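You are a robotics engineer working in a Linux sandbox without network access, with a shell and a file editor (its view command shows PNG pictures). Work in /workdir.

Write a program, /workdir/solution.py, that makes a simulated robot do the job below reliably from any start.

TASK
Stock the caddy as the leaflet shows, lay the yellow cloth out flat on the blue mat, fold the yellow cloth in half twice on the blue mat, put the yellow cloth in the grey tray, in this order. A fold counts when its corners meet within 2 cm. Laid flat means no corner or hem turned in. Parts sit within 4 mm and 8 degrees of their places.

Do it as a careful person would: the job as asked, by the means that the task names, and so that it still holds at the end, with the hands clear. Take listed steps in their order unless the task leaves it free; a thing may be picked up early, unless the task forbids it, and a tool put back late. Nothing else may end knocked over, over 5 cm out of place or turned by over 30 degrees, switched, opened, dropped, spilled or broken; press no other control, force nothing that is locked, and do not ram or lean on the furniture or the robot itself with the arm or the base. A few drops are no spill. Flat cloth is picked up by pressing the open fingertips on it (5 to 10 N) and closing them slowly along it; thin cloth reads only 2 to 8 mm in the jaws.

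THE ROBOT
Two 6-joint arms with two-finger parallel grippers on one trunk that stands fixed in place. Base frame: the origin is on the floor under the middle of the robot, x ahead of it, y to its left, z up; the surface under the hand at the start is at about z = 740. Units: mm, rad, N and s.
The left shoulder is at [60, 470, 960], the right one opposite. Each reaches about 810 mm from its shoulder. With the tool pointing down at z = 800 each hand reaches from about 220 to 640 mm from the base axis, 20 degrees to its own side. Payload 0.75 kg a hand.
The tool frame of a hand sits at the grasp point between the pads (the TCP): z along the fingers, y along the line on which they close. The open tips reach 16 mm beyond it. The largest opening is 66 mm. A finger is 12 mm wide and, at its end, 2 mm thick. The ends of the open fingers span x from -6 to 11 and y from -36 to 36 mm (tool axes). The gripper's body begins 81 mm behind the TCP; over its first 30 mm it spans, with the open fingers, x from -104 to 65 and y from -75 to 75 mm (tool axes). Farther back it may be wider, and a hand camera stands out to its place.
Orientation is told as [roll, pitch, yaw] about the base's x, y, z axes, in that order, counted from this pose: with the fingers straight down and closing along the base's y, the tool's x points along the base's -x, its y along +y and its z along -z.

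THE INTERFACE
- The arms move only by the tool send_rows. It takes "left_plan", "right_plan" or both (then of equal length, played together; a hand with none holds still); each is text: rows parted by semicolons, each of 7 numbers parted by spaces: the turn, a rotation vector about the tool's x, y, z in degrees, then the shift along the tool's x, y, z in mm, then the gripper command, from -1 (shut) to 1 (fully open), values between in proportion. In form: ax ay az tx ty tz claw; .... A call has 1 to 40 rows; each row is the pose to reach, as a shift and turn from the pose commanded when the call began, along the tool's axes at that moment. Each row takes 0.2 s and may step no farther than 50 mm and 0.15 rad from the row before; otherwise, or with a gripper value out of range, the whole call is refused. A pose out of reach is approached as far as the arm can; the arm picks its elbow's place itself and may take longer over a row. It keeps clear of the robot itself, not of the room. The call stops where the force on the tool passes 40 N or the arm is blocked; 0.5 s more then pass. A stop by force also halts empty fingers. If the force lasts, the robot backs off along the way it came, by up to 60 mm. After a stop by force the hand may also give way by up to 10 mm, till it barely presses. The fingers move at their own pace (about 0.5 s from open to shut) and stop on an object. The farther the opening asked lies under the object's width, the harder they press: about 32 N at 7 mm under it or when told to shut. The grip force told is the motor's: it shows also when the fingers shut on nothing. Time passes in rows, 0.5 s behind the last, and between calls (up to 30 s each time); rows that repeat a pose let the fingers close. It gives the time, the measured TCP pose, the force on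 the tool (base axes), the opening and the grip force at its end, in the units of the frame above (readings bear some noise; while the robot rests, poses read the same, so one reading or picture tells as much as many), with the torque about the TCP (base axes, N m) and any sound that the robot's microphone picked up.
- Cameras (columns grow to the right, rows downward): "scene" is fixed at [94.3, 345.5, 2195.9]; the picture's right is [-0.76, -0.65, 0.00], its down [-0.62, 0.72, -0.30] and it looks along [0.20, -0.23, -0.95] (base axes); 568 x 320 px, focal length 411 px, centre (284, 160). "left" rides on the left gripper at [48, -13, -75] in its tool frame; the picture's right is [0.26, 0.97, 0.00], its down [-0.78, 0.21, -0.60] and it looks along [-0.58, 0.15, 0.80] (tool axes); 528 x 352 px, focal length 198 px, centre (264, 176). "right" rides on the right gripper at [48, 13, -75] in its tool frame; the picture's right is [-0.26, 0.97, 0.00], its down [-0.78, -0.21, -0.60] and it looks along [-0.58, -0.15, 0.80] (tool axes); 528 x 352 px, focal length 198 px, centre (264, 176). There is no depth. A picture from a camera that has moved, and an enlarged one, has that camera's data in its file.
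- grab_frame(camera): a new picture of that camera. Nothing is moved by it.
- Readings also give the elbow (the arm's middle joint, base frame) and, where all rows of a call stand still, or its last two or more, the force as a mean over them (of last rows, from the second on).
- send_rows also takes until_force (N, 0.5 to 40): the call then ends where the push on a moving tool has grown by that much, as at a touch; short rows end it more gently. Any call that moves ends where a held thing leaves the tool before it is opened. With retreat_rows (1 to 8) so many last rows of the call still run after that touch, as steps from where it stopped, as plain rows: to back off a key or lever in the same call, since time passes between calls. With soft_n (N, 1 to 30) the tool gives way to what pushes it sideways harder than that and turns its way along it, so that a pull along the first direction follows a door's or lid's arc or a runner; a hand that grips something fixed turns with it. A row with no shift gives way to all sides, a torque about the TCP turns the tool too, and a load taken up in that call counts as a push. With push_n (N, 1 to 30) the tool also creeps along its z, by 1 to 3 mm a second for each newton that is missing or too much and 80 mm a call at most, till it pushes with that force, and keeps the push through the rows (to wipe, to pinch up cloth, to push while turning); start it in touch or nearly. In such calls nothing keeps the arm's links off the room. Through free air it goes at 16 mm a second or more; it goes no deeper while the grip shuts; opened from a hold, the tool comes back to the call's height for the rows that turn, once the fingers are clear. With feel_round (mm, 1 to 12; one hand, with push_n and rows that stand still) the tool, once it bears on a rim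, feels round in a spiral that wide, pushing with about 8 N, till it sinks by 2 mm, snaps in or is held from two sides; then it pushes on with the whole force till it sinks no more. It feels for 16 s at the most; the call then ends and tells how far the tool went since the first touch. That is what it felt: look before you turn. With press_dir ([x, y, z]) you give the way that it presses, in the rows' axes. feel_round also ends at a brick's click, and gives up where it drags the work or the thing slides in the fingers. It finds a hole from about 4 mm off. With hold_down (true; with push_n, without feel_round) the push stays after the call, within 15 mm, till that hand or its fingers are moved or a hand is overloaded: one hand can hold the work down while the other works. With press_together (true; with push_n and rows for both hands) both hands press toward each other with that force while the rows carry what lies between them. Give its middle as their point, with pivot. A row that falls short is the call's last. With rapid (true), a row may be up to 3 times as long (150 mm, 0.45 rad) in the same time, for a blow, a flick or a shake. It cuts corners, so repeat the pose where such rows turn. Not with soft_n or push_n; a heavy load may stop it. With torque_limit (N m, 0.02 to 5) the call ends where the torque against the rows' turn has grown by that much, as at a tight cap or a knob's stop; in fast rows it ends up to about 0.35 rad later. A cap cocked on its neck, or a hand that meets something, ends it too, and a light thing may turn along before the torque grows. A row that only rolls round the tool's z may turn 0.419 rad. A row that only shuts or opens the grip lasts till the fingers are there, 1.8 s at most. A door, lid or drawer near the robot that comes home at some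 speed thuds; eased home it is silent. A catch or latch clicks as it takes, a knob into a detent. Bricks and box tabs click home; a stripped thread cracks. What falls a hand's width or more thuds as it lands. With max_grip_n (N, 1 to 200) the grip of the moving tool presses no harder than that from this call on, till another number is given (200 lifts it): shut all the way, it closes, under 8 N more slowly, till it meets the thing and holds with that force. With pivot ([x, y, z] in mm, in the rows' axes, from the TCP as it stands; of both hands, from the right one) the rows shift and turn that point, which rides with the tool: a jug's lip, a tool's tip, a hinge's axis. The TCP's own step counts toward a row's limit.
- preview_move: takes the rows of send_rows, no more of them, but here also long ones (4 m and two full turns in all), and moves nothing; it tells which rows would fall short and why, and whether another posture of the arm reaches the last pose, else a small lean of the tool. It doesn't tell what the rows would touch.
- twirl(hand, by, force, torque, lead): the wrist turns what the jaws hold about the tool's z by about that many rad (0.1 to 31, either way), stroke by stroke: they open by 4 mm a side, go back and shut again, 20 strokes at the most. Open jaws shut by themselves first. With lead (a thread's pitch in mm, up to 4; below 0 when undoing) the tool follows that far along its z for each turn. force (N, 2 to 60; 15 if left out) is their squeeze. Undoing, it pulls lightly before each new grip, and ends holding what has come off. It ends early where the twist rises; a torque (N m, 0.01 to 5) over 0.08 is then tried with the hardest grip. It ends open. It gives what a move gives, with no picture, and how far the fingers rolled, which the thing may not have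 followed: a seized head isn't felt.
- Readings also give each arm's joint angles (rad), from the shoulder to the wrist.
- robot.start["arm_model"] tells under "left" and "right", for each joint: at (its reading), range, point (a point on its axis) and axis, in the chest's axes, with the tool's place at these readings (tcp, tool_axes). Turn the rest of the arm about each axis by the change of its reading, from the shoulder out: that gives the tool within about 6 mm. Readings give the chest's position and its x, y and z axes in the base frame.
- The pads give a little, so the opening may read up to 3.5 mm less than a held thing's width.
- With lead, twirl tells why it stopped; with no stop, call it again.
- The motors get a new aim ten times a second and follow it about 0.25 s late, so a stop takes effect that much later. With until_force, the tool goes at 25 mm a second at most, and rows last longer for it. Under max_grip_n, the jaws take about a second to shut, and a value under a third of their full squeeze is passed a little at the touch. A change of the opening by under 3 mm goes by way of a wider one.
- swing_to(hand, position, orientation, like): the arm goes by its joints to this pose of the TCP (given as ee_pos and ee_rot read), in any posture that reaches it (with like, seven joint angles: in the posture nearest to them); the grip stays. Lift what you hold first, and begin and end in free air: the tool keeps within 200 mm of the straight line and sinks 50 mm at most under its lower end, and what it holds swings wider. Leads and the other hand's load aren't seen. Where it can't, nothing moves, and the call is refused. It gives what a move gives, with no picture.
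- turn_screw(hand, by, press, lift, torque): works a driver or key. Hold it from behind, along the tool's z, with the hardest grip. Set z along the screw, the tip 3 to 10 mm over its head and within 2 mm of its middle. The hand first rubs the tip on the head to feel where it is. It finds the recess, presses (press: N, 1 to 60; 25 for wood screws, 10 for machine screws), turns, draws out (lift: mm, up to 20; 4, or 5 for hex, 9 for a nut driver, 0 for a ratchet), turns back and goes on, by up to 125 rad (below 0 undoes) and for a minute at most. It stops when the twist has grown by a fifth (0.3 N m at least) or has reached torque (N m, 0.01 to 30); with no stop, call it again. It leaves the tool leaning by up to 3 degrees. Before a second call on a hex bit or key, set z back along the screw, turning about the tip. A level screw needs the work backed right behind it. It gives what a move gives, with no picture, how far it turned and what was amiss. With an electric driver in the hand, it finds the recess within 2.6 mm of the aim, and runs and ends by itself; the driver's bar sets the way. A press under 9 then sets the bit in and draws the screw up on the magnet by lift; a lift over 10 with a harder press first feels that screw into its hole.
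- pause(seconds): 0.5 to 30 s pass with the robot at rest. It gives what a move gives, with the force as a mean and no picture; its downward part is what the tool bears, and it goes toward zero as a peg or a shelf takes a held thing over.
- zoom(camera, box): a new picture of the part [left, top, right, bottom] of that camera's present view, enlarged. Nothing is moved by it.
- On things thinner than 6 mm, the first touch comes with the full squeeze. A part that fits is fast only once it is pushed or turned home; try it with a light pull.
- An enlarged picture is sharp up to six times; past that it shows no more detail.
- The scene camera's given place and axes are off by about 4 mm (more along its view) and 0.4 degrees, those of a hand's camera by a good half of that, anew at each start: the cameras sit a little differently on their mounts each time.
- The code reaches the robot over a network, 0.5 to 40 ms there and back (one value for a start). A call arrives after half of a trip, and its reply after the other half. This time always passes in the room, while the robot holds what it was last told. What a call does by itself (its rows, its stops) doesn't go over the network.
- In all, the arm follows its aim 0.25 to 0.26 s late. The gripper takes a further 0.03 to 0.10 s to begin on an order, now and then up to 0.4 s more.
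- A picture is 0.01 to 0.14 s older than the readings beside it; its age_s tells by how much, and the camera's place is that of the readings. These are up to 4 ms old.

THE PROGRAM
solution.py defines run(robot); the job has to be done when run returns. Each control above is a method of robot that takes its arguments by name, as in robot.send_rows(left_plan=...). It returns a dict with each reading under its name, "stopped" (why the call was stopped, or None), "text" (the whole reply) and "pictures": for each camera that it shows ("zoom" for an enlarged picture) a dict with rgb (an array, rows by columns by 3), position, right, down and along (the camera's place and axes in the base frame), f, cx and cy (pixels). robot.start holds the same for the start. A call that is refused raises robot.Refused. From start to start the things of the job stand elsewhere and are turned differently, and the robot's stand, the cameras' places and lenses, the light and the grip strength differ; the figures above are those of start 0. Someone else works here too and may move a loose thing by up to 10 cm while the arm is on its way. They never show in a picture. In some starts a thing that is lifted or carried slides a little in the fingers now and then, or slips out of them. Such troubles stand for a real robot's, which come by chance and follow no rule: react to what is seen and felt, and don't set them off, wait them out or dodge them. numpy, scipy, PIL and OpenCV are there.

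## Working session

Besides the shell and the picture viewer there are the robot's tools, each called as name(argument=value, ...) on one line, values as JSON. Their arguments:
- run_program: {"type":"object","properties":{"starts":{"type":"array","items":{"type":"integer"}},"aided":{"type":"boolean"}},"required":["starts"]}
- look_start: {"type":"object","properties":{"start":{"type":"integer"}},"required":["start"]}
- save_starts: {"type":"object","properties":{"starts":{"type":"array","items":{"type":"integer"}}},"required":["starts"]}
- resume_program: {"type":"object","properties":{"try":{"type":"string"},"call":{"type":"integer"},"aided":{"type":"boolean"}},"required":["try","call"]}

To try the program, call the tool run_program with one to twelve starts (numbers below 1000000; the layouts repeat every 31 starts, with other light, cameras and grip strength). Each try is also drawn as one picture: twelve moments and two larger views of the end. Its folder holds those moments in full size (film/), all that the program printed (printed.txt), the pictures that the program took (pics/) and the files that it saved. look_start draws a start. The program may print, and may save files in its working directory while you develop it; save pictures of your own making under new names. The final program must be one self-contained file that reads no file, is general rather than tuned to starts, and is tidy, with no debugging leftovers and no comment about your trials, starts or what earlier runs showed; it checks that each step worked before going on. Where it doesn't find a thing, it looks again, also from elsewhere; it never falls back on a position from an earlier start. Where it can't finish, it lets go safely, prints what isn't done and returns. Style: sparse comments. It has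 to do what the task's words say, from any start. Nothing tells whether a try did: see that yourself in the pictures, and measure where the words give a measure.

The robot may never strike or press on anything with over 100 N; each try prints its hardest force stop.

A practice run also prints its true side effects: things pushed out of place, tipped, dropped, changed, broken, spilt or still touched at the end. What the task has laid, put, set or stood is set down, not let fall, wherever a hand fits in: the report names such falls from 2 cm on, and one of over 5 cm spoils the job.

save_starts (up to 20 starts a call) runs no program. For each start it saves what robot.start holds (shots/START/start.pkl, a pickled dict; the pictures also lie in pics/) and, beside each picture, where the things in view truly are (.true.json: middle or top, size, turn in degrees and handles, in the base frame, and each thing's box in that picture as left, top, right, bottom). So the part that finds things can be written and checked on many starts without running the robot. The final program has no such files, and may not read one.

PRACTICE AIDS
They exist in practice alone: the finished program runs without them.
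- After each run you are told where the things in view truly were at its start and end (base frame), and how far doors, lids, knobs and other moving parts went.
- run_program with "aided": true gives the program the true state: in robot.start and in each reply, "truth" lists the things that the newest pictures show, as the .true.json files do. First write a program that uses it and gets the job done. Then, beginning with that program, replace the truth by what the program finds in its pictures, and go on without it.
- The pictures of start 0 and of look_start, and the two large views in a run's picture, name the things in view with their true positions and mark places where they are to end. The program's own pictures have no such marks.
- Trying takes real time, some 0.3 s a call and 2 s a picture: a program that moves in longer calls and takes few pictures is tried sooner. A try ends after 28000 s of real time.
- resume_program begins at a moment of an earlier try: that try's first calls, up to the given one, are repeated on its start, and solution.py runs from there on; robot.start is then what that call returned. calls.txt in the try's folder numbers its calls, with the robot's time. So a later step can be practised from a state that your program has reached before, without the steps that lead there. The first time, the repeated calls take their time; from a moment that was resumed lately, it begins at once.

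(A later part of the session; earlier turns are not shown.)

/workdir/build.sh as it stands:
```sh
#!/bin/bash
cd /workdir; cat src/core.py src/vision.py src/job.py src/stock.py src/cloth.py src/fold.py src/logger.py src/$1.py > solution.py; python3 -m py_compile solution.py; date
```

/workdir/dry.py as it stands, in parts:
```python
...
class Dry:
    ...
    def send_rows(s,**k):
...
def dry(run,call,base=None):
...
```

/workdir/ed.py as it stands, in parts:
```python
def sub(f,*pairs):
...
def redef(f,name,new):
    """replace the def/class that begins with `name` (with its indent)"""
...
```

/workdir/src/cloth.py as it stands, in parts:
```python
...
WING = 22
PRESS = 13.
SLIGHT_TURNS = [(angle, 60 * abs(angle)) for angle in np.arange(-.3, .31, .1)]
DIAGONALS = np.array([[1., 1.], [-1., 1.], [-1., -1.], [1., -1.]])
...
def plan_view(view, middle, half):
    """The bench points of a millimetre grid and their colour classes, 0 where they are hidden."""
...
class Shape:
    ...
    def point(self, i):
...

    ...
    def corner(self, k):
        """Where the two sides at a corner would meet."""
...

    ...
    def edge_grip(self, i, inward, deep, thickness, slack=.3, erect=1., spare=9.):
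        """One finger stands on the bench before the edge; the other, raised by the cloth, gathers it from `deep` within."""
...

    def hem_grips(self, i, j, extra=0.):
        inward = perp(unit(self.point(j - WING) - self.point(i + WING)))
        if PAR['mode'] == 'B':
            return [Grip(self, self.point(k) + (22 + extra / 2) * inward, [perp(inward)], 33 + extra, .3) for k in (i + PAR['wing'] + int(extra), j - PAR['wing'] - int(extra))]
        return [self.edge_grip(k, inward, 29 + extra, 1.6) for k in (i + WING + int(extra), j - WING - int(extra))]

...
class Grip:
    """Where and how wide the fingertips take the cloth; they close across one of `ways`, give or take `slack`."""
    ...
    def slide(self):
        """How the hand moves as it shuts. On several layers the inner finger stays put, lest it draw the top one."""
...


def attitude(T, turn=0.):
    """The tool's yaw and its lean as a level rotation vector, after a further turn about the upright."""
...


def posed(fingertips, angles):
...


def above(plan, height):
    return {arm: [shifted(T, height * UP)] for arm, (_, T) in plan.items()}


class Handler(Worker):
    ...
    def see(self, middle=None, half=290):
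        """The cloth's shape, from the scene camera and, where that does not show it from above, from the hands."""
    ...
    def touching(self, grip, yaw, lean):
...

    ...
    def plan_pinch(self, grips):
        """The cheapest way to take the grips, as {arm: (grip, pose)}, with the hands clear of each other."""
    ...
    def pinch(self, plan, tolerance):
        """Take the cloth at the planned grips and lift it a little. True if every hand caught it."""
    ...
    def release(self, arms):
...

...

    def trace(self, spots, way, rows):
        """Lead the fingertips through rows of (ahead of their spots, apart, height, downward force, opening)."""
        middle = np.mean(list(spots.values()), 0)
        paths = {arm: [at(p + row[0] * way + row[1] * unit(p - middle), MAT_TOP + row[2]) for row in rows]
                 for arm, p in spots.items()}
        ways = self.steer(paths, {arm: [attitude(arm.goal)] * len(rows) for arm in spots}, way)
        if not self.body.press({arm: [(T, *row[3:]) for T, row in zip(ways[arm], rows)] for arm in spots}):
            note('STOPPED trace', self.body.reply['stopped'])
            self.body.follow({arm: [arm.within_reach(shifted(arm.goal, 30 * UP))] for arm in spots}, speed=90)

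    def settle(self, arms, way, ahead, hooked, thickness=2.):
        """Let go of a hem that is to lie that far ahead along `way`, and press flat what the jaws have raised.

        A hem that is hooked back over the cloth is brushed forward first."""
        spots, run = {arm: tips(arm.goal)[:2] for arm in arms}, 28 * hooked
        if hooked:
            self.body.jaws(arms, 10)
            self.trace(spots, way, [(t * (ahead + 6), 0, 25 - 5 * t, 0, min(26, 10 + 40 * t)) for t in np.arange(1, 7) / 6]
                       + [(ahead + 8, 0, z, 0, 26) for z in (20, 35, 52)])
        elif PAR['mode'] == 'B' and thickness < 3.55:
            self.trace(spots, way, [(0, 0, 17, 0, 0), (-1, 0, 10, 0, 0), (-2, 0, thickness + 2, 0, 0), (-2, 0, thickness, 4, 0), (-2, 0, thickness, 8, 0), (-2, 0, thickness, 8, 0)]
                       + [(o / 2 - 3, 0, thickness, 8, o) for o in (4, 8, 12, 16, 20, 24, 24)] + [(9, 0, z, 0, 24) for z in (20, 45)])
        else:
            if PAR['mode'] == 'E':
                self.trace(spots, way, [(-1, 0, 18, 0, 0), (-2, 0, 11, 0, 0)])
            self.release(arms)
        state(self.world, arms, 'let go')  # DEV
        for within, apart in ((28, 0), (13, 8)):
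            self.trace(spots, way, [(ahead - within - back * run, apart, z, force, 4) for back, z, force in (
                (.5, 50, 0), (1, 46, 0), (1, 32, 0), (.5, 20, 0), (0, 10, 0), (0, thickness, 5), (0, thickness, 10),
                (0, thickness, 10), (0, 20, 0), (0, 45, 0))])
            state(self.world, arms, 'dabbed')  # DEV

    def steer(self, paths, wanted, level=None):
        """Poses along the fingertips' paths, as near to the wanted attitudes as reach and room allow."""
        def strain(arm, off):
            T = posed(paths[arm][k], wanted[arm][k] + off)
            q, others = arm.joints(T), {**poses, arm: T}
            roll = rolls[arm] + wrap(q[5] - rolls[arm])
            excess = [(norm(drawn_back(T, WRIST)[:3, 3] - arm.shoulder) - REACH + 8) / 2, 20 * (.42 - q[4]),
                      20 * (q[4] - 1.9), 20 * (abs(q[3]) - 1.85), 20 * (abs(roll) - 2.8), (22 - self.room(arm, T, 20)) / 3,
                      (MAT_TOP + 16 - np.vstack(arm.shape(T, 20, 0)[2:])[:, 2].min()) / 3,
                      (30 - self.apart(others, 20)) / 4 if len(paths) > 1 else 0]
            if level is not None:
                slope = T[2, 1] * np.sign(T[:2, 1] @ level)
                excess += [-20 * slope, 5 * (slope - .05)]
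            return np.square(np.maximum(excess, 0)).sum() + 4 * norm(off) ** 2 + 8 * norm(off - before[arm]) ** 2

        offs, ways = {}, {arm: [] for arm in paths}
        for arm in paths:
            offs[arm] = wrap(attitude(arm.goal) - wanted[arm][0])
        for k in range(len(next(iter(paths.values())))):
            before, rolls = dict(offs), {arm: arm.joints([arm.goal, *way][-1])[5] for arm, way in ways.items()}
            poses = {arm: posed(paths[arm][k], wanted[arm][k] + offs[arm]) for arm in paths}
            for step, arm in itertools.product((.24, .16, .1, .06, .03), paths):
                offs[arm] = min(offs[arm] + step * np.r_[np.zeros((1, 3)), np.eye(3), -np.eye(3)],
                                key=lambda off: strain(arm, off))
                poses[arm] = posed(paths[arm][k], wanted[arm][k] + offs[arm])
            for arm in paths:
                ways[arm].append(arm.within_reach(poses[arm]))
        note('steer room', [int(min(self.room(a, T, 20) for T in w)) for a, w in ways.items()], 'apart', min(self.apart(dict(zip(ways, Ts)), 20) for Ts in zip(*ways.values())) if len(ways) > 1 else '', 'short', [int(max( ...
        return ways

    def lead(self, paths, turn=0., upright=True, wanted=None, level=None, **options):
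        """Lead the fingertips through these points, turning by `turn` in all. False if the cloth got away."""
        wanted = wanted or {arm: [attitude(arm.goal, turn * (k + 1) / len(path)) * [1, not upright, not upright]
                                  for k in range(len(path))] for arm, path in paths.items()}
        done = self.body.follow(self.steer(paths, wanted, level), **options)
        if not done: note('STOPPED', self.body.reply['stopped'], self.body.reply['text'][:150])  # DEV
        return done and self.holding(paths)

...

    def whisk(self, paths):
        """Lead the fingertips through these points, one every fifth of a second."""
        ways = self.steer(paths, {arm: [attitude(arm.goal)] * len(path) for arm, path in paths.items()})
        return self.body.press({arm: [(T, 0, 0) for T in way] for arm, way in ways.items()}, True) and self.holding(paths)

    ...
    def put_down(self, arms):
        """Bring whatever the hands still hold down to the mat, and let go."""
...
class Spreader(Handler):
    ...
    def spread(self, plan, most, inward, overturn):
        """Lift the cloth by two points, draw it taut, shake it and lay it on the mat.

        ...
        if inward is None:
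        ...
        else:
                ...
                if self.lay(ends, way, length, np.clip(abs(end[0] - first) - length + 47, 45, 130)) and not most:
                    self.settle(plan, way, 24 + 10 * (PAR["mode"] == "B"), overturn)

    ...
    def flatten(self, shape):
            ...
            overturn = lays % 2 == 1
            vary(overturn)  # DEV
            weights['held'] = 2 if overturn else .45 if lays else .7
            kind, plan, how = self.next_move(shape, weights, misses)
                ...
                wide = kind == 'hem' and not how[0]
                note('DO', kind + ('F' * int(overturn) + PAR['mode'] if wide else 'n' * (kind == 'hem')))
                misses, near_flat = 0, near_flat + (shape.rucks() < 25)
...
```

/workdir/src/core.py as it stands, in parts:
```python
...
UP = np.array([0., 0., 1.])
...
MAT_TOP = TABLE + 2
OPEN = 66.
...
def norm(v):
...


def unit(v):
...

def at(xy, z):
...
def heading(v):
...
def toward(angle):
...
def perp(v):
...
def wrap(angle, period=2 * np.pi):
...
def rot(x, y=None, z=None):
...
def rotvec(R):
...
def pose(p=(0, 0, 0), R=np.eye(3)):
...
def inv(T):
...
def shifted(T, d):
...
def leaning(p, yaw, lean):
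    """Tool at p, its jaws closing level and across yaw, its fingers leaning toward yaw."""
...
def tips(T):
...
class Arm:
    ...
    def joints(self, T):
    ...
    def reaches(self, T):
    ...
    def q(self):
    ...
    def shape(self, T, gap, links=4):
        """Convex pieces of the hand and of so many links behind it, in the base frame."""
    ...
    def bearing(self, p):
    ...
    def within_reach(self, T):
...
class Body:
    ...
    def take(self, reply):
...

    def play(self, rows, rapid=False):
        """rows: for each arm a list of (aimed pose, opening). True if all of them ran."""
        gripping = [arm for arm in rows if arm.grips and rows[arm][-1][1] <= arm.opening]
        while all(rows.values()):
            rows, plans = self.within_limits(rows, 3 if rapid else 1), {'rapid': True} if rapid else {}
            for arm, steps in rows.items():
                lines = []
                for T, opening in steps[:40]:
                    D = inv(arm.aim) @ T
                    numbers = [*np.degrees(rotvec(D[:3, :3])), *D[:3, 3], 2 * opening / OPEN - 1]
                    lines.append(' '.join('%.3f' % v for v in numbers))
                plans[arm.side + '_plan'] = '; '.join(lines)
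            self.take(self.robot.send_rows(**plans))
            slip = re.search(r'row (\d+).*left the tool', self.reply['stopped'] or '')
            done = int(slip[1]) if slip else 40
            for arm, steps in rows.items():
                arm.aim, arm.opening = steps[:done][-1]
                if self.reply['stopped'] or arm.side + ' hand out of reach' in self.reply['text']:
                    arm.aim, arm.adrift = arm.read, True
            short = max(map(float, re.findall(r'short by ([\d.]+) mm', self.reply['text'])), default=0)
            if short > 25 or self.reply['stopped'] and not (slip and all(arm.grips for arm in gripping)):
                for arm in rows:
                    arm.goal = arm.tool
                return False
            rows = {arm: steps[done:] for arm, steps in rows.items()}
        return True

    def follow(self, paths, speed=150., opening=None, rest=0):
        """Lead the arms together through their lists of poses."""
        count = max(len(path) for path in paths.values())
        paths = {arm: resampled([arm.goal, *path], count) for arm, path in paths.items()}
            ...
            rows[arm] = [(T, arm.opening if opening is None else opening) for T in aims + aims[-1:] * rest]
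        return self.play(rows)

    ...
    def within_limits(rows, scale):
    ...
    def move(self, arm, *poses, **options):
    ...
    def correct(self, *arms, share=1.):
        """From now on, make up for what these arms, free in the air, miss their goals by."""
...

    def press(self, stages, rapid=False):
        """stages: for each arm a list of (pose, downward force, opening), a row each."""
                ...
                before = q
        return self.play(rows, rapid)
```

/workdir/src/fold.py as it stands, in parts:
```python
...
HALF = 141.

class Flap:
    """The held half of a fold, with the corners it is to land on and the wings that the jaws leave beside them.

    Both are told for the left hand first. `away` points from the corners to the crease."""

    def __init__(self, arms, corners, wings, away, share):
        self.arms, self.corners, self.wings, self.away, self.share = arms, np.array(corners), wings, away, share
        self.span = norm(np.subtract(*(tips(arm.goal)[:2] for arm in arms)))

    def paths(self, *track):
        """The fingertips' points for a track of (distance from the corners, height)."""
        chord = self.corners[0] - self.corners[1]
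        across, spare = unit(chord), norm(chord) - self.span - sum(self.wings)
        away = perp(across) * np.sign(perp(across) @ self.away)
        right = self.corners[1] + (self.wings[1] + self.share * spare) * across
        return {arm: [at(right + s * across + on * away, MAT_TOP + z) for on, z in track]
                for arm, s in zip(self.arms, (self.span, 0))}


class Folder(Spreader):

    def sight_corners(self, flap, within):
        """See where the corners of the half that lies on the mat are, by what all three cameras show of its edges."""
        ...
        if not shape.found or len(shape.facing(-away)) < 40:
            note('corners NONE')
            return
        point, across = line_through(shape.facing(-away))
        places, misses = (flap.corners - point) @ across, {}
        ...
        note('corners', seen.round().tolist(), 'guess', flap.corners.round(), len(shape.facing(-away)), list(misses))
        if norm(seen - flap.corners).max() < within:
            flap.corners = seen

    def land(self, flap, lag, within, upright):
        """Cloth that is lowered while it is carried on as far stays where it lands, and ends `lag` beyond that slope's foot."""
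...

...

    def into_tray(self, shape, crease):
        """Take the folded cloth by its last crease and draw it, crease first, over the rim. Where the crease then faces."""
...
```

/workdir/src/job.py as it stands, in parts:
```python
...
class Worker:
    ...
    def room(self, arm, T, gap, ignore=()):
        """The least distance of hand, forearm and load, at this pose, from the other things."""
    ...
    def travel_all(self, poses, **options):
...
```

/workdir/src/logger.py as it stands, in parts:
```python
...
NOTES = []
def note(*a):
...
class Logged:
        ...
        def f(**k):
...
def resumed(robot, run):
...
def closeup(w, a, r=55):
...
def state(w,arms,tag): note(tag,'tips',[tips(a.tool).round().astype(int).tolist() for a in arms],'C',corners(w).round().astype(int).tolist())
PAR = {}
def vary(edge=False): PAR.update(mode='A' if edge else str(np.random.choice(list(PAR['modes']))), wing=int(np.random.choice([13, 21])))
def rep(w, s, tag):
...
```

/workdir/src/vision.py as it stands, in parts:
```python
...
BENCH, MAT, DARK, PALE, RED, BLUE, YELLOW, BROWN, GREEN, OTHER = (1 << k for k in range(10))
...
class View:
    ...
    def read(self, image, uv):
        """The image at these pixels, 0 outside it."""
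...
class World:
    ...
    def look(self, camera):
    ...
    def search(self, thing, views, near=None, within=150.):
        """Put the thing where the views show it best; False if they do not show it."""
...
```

```bash
cd /workdir && cp src/cloth.py src/cloth_091.py; cp src/fold.py src/fold_091.py; python - <<'E'
from ed import *
redef('core','    def play(','''
    def play(self, rows, rapid=False):
        """rows: for each arm a list of (aimed pose, opening). True if all of them ran."""
        gripping = [arm for arm in rows if arm.grips and rows[arm][-1][1] <= arm.opening]
        while all(rows.values()):
            rows, plans = self.within_limits(rows, 3 if rapid else 1), {'rapid': True} if rapid else {}
            for arm, steps in rows.items():
                lines = []
                for T, opening in steps[:40]:
                    D = inv(arm.aim) @ T
                    numbers = [*np.degrees(rotvec(D[:3, :3])), *D[:3, 3], 2 * opening / OPEN - 1]
                    lines.append(' '.join('%.3f' % v for v in numbers))
                plans[arm.side + '_plan'] = '; '.join(lines)
            self.take(self.robot.send_rows(**plans))
            stopped = self.reply['stopped']
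            slip = re.search(r'row (\\d+).*left the tool', stopped or '')
            short = re.search(r'out of reach.*?row (\\d+)', self.reply['text'])
            done = int((slip or short or [0, 40])[1])
            for arm, steps in rows.items():
                arm.aim, arm.opening = steps[:done][-1]
                if stopped or arm.side + ' hand out of reach' in self.reply['text']:
                    arm.aim, arm.adrift = arm.read, True
            if short or stopped and not (slip and all(arm.grips for arm in gripping)):
                note('CUT', stopped or self.reply['text'][short.start() - 12:][:190])
                for arm in rows:
                    arm.goal = arm.tool
                return False
            rows = {arm: steps[done:] for arm, steps in rows.items()}
        return True
''')
sub('core','def press(self, stages, rapid=False):','def press(self, stages):','return self.play(rows, rapid)','return self.play(rows)')
redef('cloth','    def whisk(','')
redef('cloth','    def trace(','''
    def trace(self, arms, way, rows):
        """Lead the fingertips through rows of (ahead along `way`, apart, height, tilt, downward force, opening)."""
        spots = {arm: tips(arm.goal)[:2] for arm in arms}
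        middle = np.mean(list(spots.values()), 0)
        paths = {arm: [at(p + row[0] * way + row[1] * unit(p - middle), MAT_TOP + row[2]) for row in rows]
                 for arm, p in spots.items()}
        ways = self.steer(paths, {arm: [tilted(arm.goal, way, row[3]) for row in rows] for arm in arms}, 12)
        if not self.body.press({arm: [(T, *row[4:]) for T, row in zip(ways[arm], rows)] for arm in arms}):
            self.release(arms)
''')
redef('cloth','    def settle(','''
    def settle(self, arms, way):
        """Let go of a hem that lies as it was picked up, and press flat what the jaws have raised."""
        rows = [(-1, 0, 18, 0, 0, 0), *((-2, 0, 11 + o / 14, 0, 0, o) for o in (0, 0, 28, 56, 56)), (-2, 0, 50, 0, 0, 56)]
        for ahead, apart in ((-4, 0), (11, 8)):
            rows += [(ahead, apart, z, 0, force, 4) for z, force in (
                (50, 0), (46, 0), (32, 0), (20, 0), (10, 0), (2, 5), (2, 10), (2, 10), (20, 0), (45, 0))]
        self.trace(arms, way, rows)

    def unhook(self, arms, way, thickness):
        """Let go of a hem that has been turned over. Then one fingertip pins the cloth while the other brushes the hem out."""
        self.trace(arms, way, [(1, 0, thickness + 9, TILT, 0, o) for o in (0, 0, 8, 16, 24, 24)]
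                   + [(ahead, 0, thickness + z, TILT, 0, 24) for ahead, z in ((7, 13), (13, 16), (19, 24), (16, 42), (0, 46))])
        state(self.world, arms, 'let go'); [closeup(self.world, a, 70) for a in arms if PAR['close']]  # DEV
        self.trace(arms, way, [(-22, 0, thickness + z, -.05, 0, 4) for z in (44, 30, 16, 6)]
                   + [(32 * t - 22, 0, thickness - 1, -.05, 7, 4 + 60 * t) for t in np.clip(np.arange(-2, 11) / 9, 0, 1)]
                   + [(10, 0, thickness + z, 0, 0, 64) for z in (15, 45)])
        state(self.world, arms, 'dabbed'); [closeup(self.world, a, 70) for a in arms if PAR['close']]  # DEV
''')
sub('cloth','def steer(self, paths, wanted, level=None):','def steer(self, paths, wanted, firm=0.):',
'''as near to the wanted attitudes as reach and room allow."""''','''as near to the wanted attitudes as reach and room allow.

        `firm` tells how much it matters that the line on which the jaws close keeps its wanted slope."""''',
'''if len(paths) > 1 else 0]
            if level is not None:
                slope = T[2, 1] * np.sign(T[:2, 1] @ level)
                excess += [-20 * slope, 5 * (slope - .05)]
''','''if len(paths) > 1 else 0, 20 * (arm.limits[1, 0] + .1 - q[1]),
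                      firm * abs(T[2, 1] - posed(UP, wanted[arm][k])[2, 1])]
''',
'''wanted=None, level=None, **options):''','''wanted=None, firm=0., **options):''','self.steer(paths, wanted, level)','self.steer(paths, wanted, firm)',
'''def above(plan''','''def tilted(T, way, tilt):
    """The attitude of T with its jaws closing level, and then tilted so that the fingers trail behind a hand going this way."""
    yaw, axis = heading(T[:, 1]), unit(T[:, 1] * [1, 1, 0, 0])[:3]
    lean = np.arcsin(T[:3, 2] @ np.cross(axis, UP))
    return attitude(pose(R=rot(at(tilt * perp(way), 0))) @ leaning(UP, yaw - np.pi / 2, lean))


def above(plan''','PRESS = 13.','PRESS = 13.\nTILT = .65',
'''                    self.settle(plan, way, 24 + 10 * (PAR["mode"] == "B"), overturn)''','''                    self.unhook(plan, way, 2) if overturn else self.settle(plan, way)''',
'''        if PAR['mode'] == 'B':
            return [Grip(self, self.point(k) + (22 + extra / 2) * inward, [perp(inward)], 33 + extra, .3) for k in (i + PAR['wing'] + int(extra), j - PAR['wing'] - int(extra))]
''','',"            vary(overturn)  # DEV\n",""," + PAR['mode']","",
'''        if not done: note('STOPPED', self.body.reply['stopped'], self.body.reply['text'][:150])  # DEV
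''','')
redef('cloth','def tilted(','''
def tilted(T, way, tilt):
    """The attitude of T, rolled about the level line across `way` till the fingers trail by `tilt` behind a hand going that way."""
    now = np.arctan(-T[2, 1] / (T[:2, 1] @ way))
    return attitude(pose(R=rot(at((tilt - now) * perp(way), 0))) @ T)
''')
s=open('src/fold.py').read()
s=s[:s.index('    def land(')]+'''    def slide(self, shape, turn, goal):
        """Press the open fingertips on the cloth's middle, and push and turn it over the mat."""
        shares, options = np.linspace(0, 1, 3 + int(max(abs(turn) / .1, norm(goal - shape.middle) / 10))), []
        for arm, yaw in itertools.product(self.arms, shape.angle + np.arange(4) * np.pi / 2):
            way, cost = [], 0
            for t in shares:
                grip = Grip(shape, shape.middle + t * (goal - shape.middle), [], OPEN)
                for lean in sorted(np.arange(-.6, .61, .04), key=abs):
                    T = self.touching(grip, yaw + t * turn, lean)
                    if arm.reaches(T) and arm.joints(T)[4] > .4 and self.room(arm, T, OPEN) > 18:
                        way.append(T)
                        cost = max(cost, 3 * abs(lean) + abs(wrap(yaw + turn / 2 - arm.bearing(goal))) ** 2 / 8)
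                        break
            if len(way) == len(shares):
                options.append((cost - np.ptp(shape.points @ perp(toward(yaw))) / 300, arm, way))
        for _, arm, way in sorted(options, key=lambda option: option[0])[:1]:
            self.travel_all({arm: shifted(way[0], 35 * UP)}, opening=OPEN)
            self.body.correct(arm)
            self.body.move(arm, shifted(way[0], 6 * UP), speed=60)
            self.body.press({arm: [(shifted(T, 2 * UP), 7, OPEN) for T in way[:1] * 2 + way + way[-1:]]})
            note('slid', arm.side, arm.force, tips(arm.tool) - tips(arm.goal))
            self.body.move(arm, arm.within_reach(shifted(arm.goal, 45 * UP)), speed=90)
        return self.see()

    def has_both_layers(self, arm, way):
        """A lower layer that is not caught either props the jaws open or stays lying behind the fingertips."""
        xy, classes = plan_view(self.world.look(arm.side), tips(arm.tool)[:2] - 23 * way, 14)
        behind = classes[abs((tips(arm.tool)[:2] - xy) @ way - 23) < 4]
        note('layers', arm.gap, (behind == YELLOW).sum(), (behind > 0).sum(), len(behind))
        return arm.gap < 5.6 and (behind == YELLOW).sum() <= .5 * (behind > 0).sum()

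    def turn_over(self, flap, lag):
        """Raise the held half, which draws the other one near, and lay it over.

        Cloth that is lowered while it is carried on as far stays where it lands, and ends `lag` beyond that slope's foot."""
        def carry(*track):
            wanted = {arm: [tilted(arm.goal, -flap.away, share * TILT) for _, _, share in track] for arm in self.arms}
            return self.lead(flap.paths(*(row[:2] for row in track)), wanted=wanted, firm=6, speed=90)

        if not carry((.6 * flap.distances().mean() + 67, 65, 0), (167, 128, 0)):
            return False
        for k, track in enumerate(([(HALF, 116, 0), (80 + lag, 80, .3)], [(50 + lag, 50, .8), (25 + lag, 25, 1)])):
            state(self.world, self.arms, 'mid')  # DEV
            self.body.correct(*self.arms, share=.6)
            if self.sight_corners(flap, 40 if k else 70) and not k:
                note('distances', flap.distances())
                flap.slant = np.clip(np.subtract(*flap.distances()), -12, 12)
            if not carry(*track):
                return False
        state(self.world, self.arms, 'end')  # DEV
        return True

    def fold(self, shape, doubled, extra):
        """Turn the near half over onto the far one. Of a doubled cloth the right hand takes the hems."""
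        way = unit([1, -1, -1, 1] @ shape.quad)
        grips = shape.hem_grips(*shape.ends[1:3], extra)
        if doubled:
            grips = [shape.edge_grip(shape.ends[1] + 16, way, 31 + extra, 2.2, .15, 2),
                     shape.edge_grip(shape.ends[2] - 18, way, 31 + extra, 2.2, .15, 3)]
        plan = self.plan_pinch(grips)
        if not (plan and self.pinch(plan, 12 + 2 * extra)):
            return
        state(self.world, plan, 'up'); note('gaps', [a.gap for a in plan])  # DEV
        corners = np.array([shape.corner(0), shape.corner(3)])
        drag = np.clip(corners[:, 0].min() - HALF - max(self.world.mat.xy[0] - 178, 270), 0, 150)
        wings = [abs(perp(way) @ (shape.corner(k) - grip.xy)) for k, grip in zip((1, 2), grips)]
        flap = Flap(self.arms, corners - drag * way, wings, -way, 0 if doubled else .5)
        if doubled and not self.has_both_layers(self.body.right, way):
            note('PUT BACK')
            self.settle(plan, -way)
        elif self.turn_over(flap, PAR['lag2' if doubled else 'lag1'] + .8 * extra):
            self.unhook(plan, way, 6.5 if doubled else 3.5)
        self.put_down(plan)

'''+s[s.index('    def into_tray('):]
open('src/fold.py','w').write(s)
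sub('fold','''            note('corners NONE')
            return
''','''            note('corners NONE')
            return False
''','''        if norm(seen - flap.corners).max() < within:
            flap.corners = seen
''','''        if norm(seen - flap.corners).max() > within:
            return False
        flap.corners, flap.away = seen, perp(across) * np.sign(perp(across) @ away)
        return True
''')
redef('fold','class Flap','''
class Flap:
    """The held half of a fold, with the corners it is to land on and the wings that the jaws leave beside them.

    Both are told for the left hand first. `away` points from the corners to the crease, and `slant` is how much
    more cloth hangs from the left hand than from the right."""

    def __init__(self, arms, corners, wings, away, share):
        self.arms, self.corners, self.wings, self.away, self.share = arms, corners, wings, away, share
        self.span, self.slant = norm(np.subtract(*(tips(arm.goal)[:2] for arm in arms))), 0.

    def distances(self):
        return ([tips(arm.tool)[:2] for arm in self.arms] - self.corners) @ self.away

    def paths(self, *track):
        """The fingertips' points for a track of (distance from the corners, height)."""
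        chord = self.corners[0] - self.corners[1]
        across, spare = unit(chord), norm(chord) - self.span - sum(self.wings)
        right = self.corners[1] + (self.wings[1] + self.share * spare) * across
        return {arm: [at(right + s * self.span * across + (on + (.5 - s) * self.slant) * self.away, MAT_TOP + z) for on, z in track]
                for arm, s in zip(self.arms, (1, 0))}
''')
E
cat > src/exp28.py <<'E'
BASE=dict(rounds=10,lag1=0,lag2=4,close=1)
@logged
def run(robot):
    PAR.update(BASE);b,w,_=resumed(robot,'091_start125');f=Folder(b,w);s=f.see()
    s=f.slide(s,-s.angle,np.array([435,-25]));rep(w,s,'slid')
    f.fold(s,False,0);s=f.see();rep(w,s,'fold1')
    s=f.slide(s,-np.pi/2-s.angle,np.array([435,-15]));rep(w,s,'turned')
    f.fold(s,True,0);s=f.see();rep(w,s,'fold2')
E
./build.sh exp28; cat > t.py <<'E'
from dry import *
import time
exec(open('src/exp28.py').read());PAR.update(BASE,close=0);Folder.unmoved=lambda *a:True
for run,call,fn,a in (('042_start45',5,'fold',[0,0]),('042_start45',26,'fold',[1,0]),('042_start45',26,'slide',[-1.57,np.array([430,0])])):
    b,w=dry(run,call,'032_start45');f=Folder(b,w);NOTES.clear()
    s=f.see();t=time.time()
    try: getattr(f,fn)(s,*a)
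    except Failed: pass
    print('---',run,fn,time.time()-t,*[n[:130] for n in NOTES if any(k in n for k in('plan','steer','slid'))],sep='\n')
E
python t.py
```

```text
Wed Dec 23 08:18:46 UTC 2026
---
042_start45
fold
4.6334638595581055
[0] plan 18.52 [('left', [249.0, 84.0], 17, 33, 38), ('right', [269.0, -153.0], 17, 22, 38)]
[0] steer room [24, 29] apart 34.38 short [0, 0] end [[0, 0, 0], [0, 0, 0]]
[0] steer room [60, 60] apart 40.90 short [0, 0] end [[0, -8, -4], [0, 0, 0]]
[0] steer room [60, 57] apart 33.77 short [0, 0] end [[-1, -26, -9], [-1, -3, -2]]
[0] steer room [60, 51] apart inf short [0, 0] end [[0, -6, 0], [-1, -1, -1]]
[0] steer room [60, 49] apart inf short [0, 0] end [[2, 4, 0], [4, 3, 3]]
---
042_start45
fold
4.995859384536743
[0] plan 17.93 [('left', [281.0, 29.0], 0, 23, 40), ('right', [276.0, -72.0], 8, 6, 40)]
[0] steer room [30, 42] apart 31.84 short [0, 0] end [[0, -2, 0], [0, 0, 0]]
[0] steer room [60, 59] apart 32.06 short [0, 0] end [[0, 0, 0], [0, 0, 0]]
[0] steer room [60, 60] apart 32.34 short [0, 0] end [[2, 0, -3], [0, -1, 0]]
[0] steer room [60, 60] apart 35.57 short [0, 0] end [[3, -3, -2], [-3, 1, 0]]
[0] steer room [60, 60] apart 38.11 short [0, 0] end [[-1, 1, 0], [6, 5, 1]]
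---
042_start45
slide
0.4241204261779785
[0] slid right [0 0 0] [ -4.35  -5.45 -12.18]
```

```bash
cd /workdir && cat src/fold.py && cat src/exp28.py
```

```text
# ---------------------------------------------------------------- folding

HALF = 141.


class Flap:
    """The held half of a fold, with the corners it is to land on and the wings that the jaws leave beside them.

    Both are told for the left hand first. `away` points from the corners to the crease, and `slant` is how much
    more cloth hangs from the left hand than from the right."""

    def __init__(self, arms, corners, wings, away, share):
        self.arms, self.corners, self.wings, self.away, self.share = arms, corners, wings, away, share
        self.span, self.slant = norm(np.subtract(*(tips(arm.goal)[:2] for arm in arms))), 0.

    def distances(self):
        return ([tips(arm.tool)[:2] for arm in self.arms] - self.corners) @ self.away

    def paths(self, *track):
        """The fingertips' points for a track of (distance from the corners, height)."""
        chord = self.corners[0] - self.corners[1]
        across, spare = unit(chord), norm(chord) - self.span - sum(self.wings)
        right = self.corners[1] + (self.wings[1] + self.share * spare) * across
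        return {arm: [at(right + s * self.span * across + (on + (.5 - s) * self.slant) * self.away, MAT_TOP + z) for on, z in track]
                for arm, s in zip(self.arms, (1, 0))}


class Folder(Spreader):

    def sight_corners(self, flap, within):
        """See where the corners of the half that lies on the mat are, by what all three cameras show of its edges."""
        away, middle = flap.away, flap.corners.mean(0) + HALF / 2 * flap.away
        views = [self.world.zoom('scene', at(middle, TABLE) + ring(12) * 220)] + [self.world.look(h) for h in HANDS]
        shape = Shape(views, middle, 220)
        show(self, shape, True)  # DEV
        if not shape.found or len(shape.facing(-away)) < 40:
            note('corners NONE')
            return False
        point, across = line_through(shape.facing(-away))
        places, misses = (flap.corners - point) @ across, {}
        for k, side in enumerate(unit(flap.corners - flap.corners[::-1])):
            edge = shape.facing(side) - point
            edge = edge[abs(edge @ away - 45) < 40]
            if len(edge) > 15:
                misses[k] = np.median(edge[(edge @ away).argsort()[:45]] @ across) - places[k]
        usual = np.mean(list(misses.values()) or 0)
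        seen = point + np.outer(places + [misses.get(k, usual) for k in (0, 1)], across)
        note('corners', seen.round().tolist(), 'guess', flap.corners.round(), len(shape.facing(-away)), list(misses))
        if norm(seen - flap.corners).max() > within:
            return False
        flap.corners, flap.away = seen, perp(across) * np.sign(perp(across) @ away)
        return True

    def slide(self, shape, turn, goal):
        """Press the open fingertips on the cloth's middle, and push and turn it over the mat."""
        shares, options = np.linspace(0, 1, 3 + int(max(abs(turn) / .1, norm(goal - shape.middle) / 10))), []
        for arm, yaw in itertools.product(self.arms, shape.angle + np.arange(4) * np.pi / 2):
            way, cost = [], 0
            for t in shares:
                grip = Grip(shape, shape.middle + t * (goal - shape.middle), [], OPEN)
                for lean in sorted(np.arange(-.6, .61, .04), key=abs):
                    T = self.touching(grip, yaw + t * turn, lean)
                    if arm.reaches(T) and arm.joints(T)[4] > .4 and self.room(arm, T, OPEN) > 18:
                        way.append(T)
                        cost = max(cost, 3 * abs(lean) + abs(wrap(yaw + turn / 2 - arm.bearing(goal))) ** 2 / 8)
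                        break
            if len(way) == len(shares):
                options.append((cost - np.ptp(shape.points @ perp(toward(yaw))) / 300, arm, way))
        for _, arm, way in sorted(options, key=lambda option: option[0])[:1]:
            self.travel_all({arm: shifted(way[0], 35 * UP)}, opening=OPEN)
            self.body.correct(arm)
            self.body.move(arm, shifted(way[0], 6 * UP), speed=60)
            self.body.press({arm: [(shifted(T, 2 * UP), 7, OPEN) for T in way[:1] * 2 + way + way[-1:]]})
            note('slid', arm.side, arm.force, tips(arm.tool) - tips(arm.goal))
            self.body.move(arm, arm.within_reach(shifted(arm.goal, 45 * UP)), speed=90)
        return self.see()

    def has_both_layers(self, arm, way):
        """A lower layer that is not caught either props the jaws open or stays lying behind the fingertips."""
        xy, classes = plan_view(self.world.look(arm.side), tips(arm.tool)[:2] - 23 * way, 14)
        behind = classes[abs((tips(arm.tool)[:2] - xy) @ way - 23) < 4]
        note('layers', arm.gap, (behind == YELLOW).sum(), (behind > 0).sum(), len(behind))
        return arm.gap < 5.6 and (behind == YELLOW).sum() <= .5 * (behind > 0).sum()

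    def turn_over(self, flap, lag):
        """Raise the held half, which draws the other one near, and lay it over.

        Cloth that is lowered while it is carried on as far stays where it lands, and ends `lag` beyond that slope's foot."""
        def carry(*track):
            wanted = {arm: [tilted(arm.goal, -flap.away, share * TILT) for _, _, share in track] for arm in self.arms}
            return self.lead(flap.paths(*(row[:2] for row in track)), wanted=wanted, firm=6, speed=90)

        if not carry((.6 * flap.distances().mean() + 67, 65, 0), (167, 128, 0)):
            return False
        for k, track in enumerate(([(HALF, 116, 0), (80 + lag, 80, .3)], [(50 + lag, 50, .8), (25 + lag, 25, 1)])):
            state(self.world, self.arms, 'mid')  # DEV
            self.body.correct(*self.arms, share=.6)
            if self.sight_corners(flap, 40 if k else 70) and not k:
                note('distances', flap.distances())
                flap.slant = np.clip(np.subtract(*flap.distances()), -12, 12)
            if not carry(*track):
                return False
        state(self.world, self.arms, 'end')  # DEV
        return True

    def fold(self, shape, doubled, extra):
        """Turn the near half over onto the far one. Of a doubled cloth the right hand takes the hems."""
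        way = unit([1, -1, -1, 1] @ shape.quad)
        grips = shape.hem_grips(*shape.ends[1:3], extra)
        if doubled:
            grips = [shape.edge_grip(shape.ends[1] + 16, way, 31 + extra, 2.2, .15, 2),
                     shape.edge_grip(shape.ends[2] - 18, way, 31 + extra, 2.2, .15, 3)]
        plan = self.plan_pinch(grips)
        if not (plan and self.pinch(plan, 12 + 2 * extra)):
            return
        state(self.world, plan, 'up'); note('gaps', [a.gap for a in plan])  # DEV
        corners = np.array([shape.corner(0), shape.corner(3)])
        drag = np.clip(corners[:, 0].min() - HALF - max(self.world.mat.xy[0] - 178, 270), 0, 150)
        wings = [abs(perp(way) @ (shape.corner(k) - grip.xy)) for k, grip in zip((1, 2), grips)]
        flap = Flap(self.arms, corners - drag * way, wings, -way, 0 if doubled else .5)
        if doubled and not self.has_both_layers(self.body.right, way):
            note('PUT BACK')
            self.settle(plan, -way)
        elif self.turn_over(flap, PAR['lag2' if doubled else 'lag1'] + .8 * extra):
            self.unhook(plan, way, 6.5 if doubled else 3.5)
        self.put_down(plan)

    def into_tray(self, shape, crease):
        """Take the folded cloth by its last crease and draw it, crease first, over the rim. Where the crease then faces."""
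        arm, tray = self.body.right, self.world.tray
        outward, way = (max((toward(angle + k * np.pi / 2) for k in range(4)), key=lambda d: d @ aim)
                        for angle, aim in ((shape.angle, crease), (tray.yaw, tray.xy - self.world.mat.xy)))
        i = (unit(shape.points - shape.middle) @ outward).argmax()
        grip, turn = shape.edge_grip(i, -outward, 32, 2.2, .15, spare=14), wrap(heading(way) - heading(outward))
        spins = [(wrap(attitude(T)[0] - arm.bearing(grip.xy)), T) for T, _ in self.pinch_options(arm, grip)]
        options = [T for spin, T in spins if abs(spin + turn + arm.bearing(grip.xy) - arm.bearing(tray.xy)) < 2.3]
        if not options or not self.pinch({arm: (grip, options[0])}, 16):
            return crease
        state(self.world, [arm], 'up')  # DEV
        reach, yaw = tips(arm.goal)[:2] - shape.middle, attitude(arm.goal)[0]
        gate = tray.xy - np.clip((tray.xy - shape.middle) @ way, 0, 215) * way
        ahead, left = turned(reach, turn), norm(tray.xy - gate)
        if self.lead({arm: [at(shape.middle + t * (gate - shape.middle) + turned(reach, t * turn), MAT_TOP + 18 + 16 * t ** 3)
                            for t in np.arange(1, 9) / 8]}, turn, speed=90):
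            state(self.world, [arm], 'gate')  # DEV
            self.lead({arm: [at(tray.xy + ahead + (6 - share * left) * way, MAT_TOP + z)
                             for share, z in ((.85, 50), (.4, 50), (.2, 38), (0, 20))]}, speed=70)
        state(self.world, [arm], 'laid')  # DEV
        crease = turned(outward, attitude(arm.goal)[0] - yaw)
        self.release([arm])
        return crease
BASE=dict(rounds=10,lag1=0,lag2=4,close=1)
@logged
def run(robot):
    PAR.update(BASE);b,w,_=resumed(robot,'091_start125');f=Folder(b,w);s=f.see()
    s=f.slide(s,-s.angle,np.array([435,-25]));rep(w,s,'slid')
    f.fold(s,False,0);s=f.see();rep(w,s,'fold1')
    s=f.slide(s,-np.pi/2-s.angle,np.array([435,-15]));rep(w,s,'turned')
    f.fold(s,True,0);s=f.see();rep(w,s,'fold2')
```

resume_program(try="091_start125", call=315, aided=true)

```text
start 125: the program ran to its end; ended at 623 s after 80 calls; force stops 0; side effects: none; picture: runs/097_start125/film.png
truly, at the start (base frame, mm): cleaning caddy middle [369.0, 323.0, 757.0], turned -94.0 degrees; alcohol dispenser middle [740.0, 273.0, 789.0], turned 45.0 degrees; flux remover can middle [587.0, 228.0, 802.0], turned 25.0 degrees; lacquer bottle middle [573.0, 460.0, 786.0], turned -50.0 degrees; swab tube middle [653.0, 276.0, 792.0], turned 6.0 degrees; flux bottle middle [327.0, 96.0, 792.0], turned 149.0 degrees; solder tube middle [531.0, 203.0, 780.0], turned 97.0 degrees; yellow cloth middle [639.0, -377.0, 756.0], its own corners [[586.0, -391.0, 740.0], [625.0, -458.0, 751.0], [759.0, -335.0, 741.0], [601.0, -328.0, 741.0]], 28% lying open; blue mat top [475.0, -40.0, 742.0], turned -90.0 degrees; clean tray top [408.0, -375.0, 744.0], turned -90.0 degrees; grey tray middle [408.0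, -375.0, 750.0], turned -90.0 degrees
truly, at the end (base frame, mm): cleaning caddy middle [369.0, 323.0, 757.0], turned -94.0 degrees; alcohol dispenser middle [399.0, 382.0, 794.0], turned -58.0 degrees; flux remover can middle [397.0, 315.0, 807.0], turned -36.0 degrees; lacquer bottle middle [393.0, 255.0, 791.0], turned 39.0 degrees; swab tube middle [337.0, 386.0, 797.0], turned 7.0 degrees; flux bottle middle [335.0, 318.0, 795.0], turned -155.0 degrees; solder tube middle [331.0, 260.0, 785.0], turned 119.0 degrees; yellow cloth middle [420.0, -6.0, 747.0], its own corners [[470.0, -84.0, 743.0], [470.0, -85.0, 759.0], [506.0, -55.0, 743.0], [396.0, 17.0, 764.0]], 29% lying open; blue mat top [475.0, -40.0, 742.0], turned -90.0 degrees; clean tray top [408.0, -375.0, 744.0], turned -90.0 degrees; grey tray middle [408.0, -375.0, 750.0], turned -90.0 degrees
```

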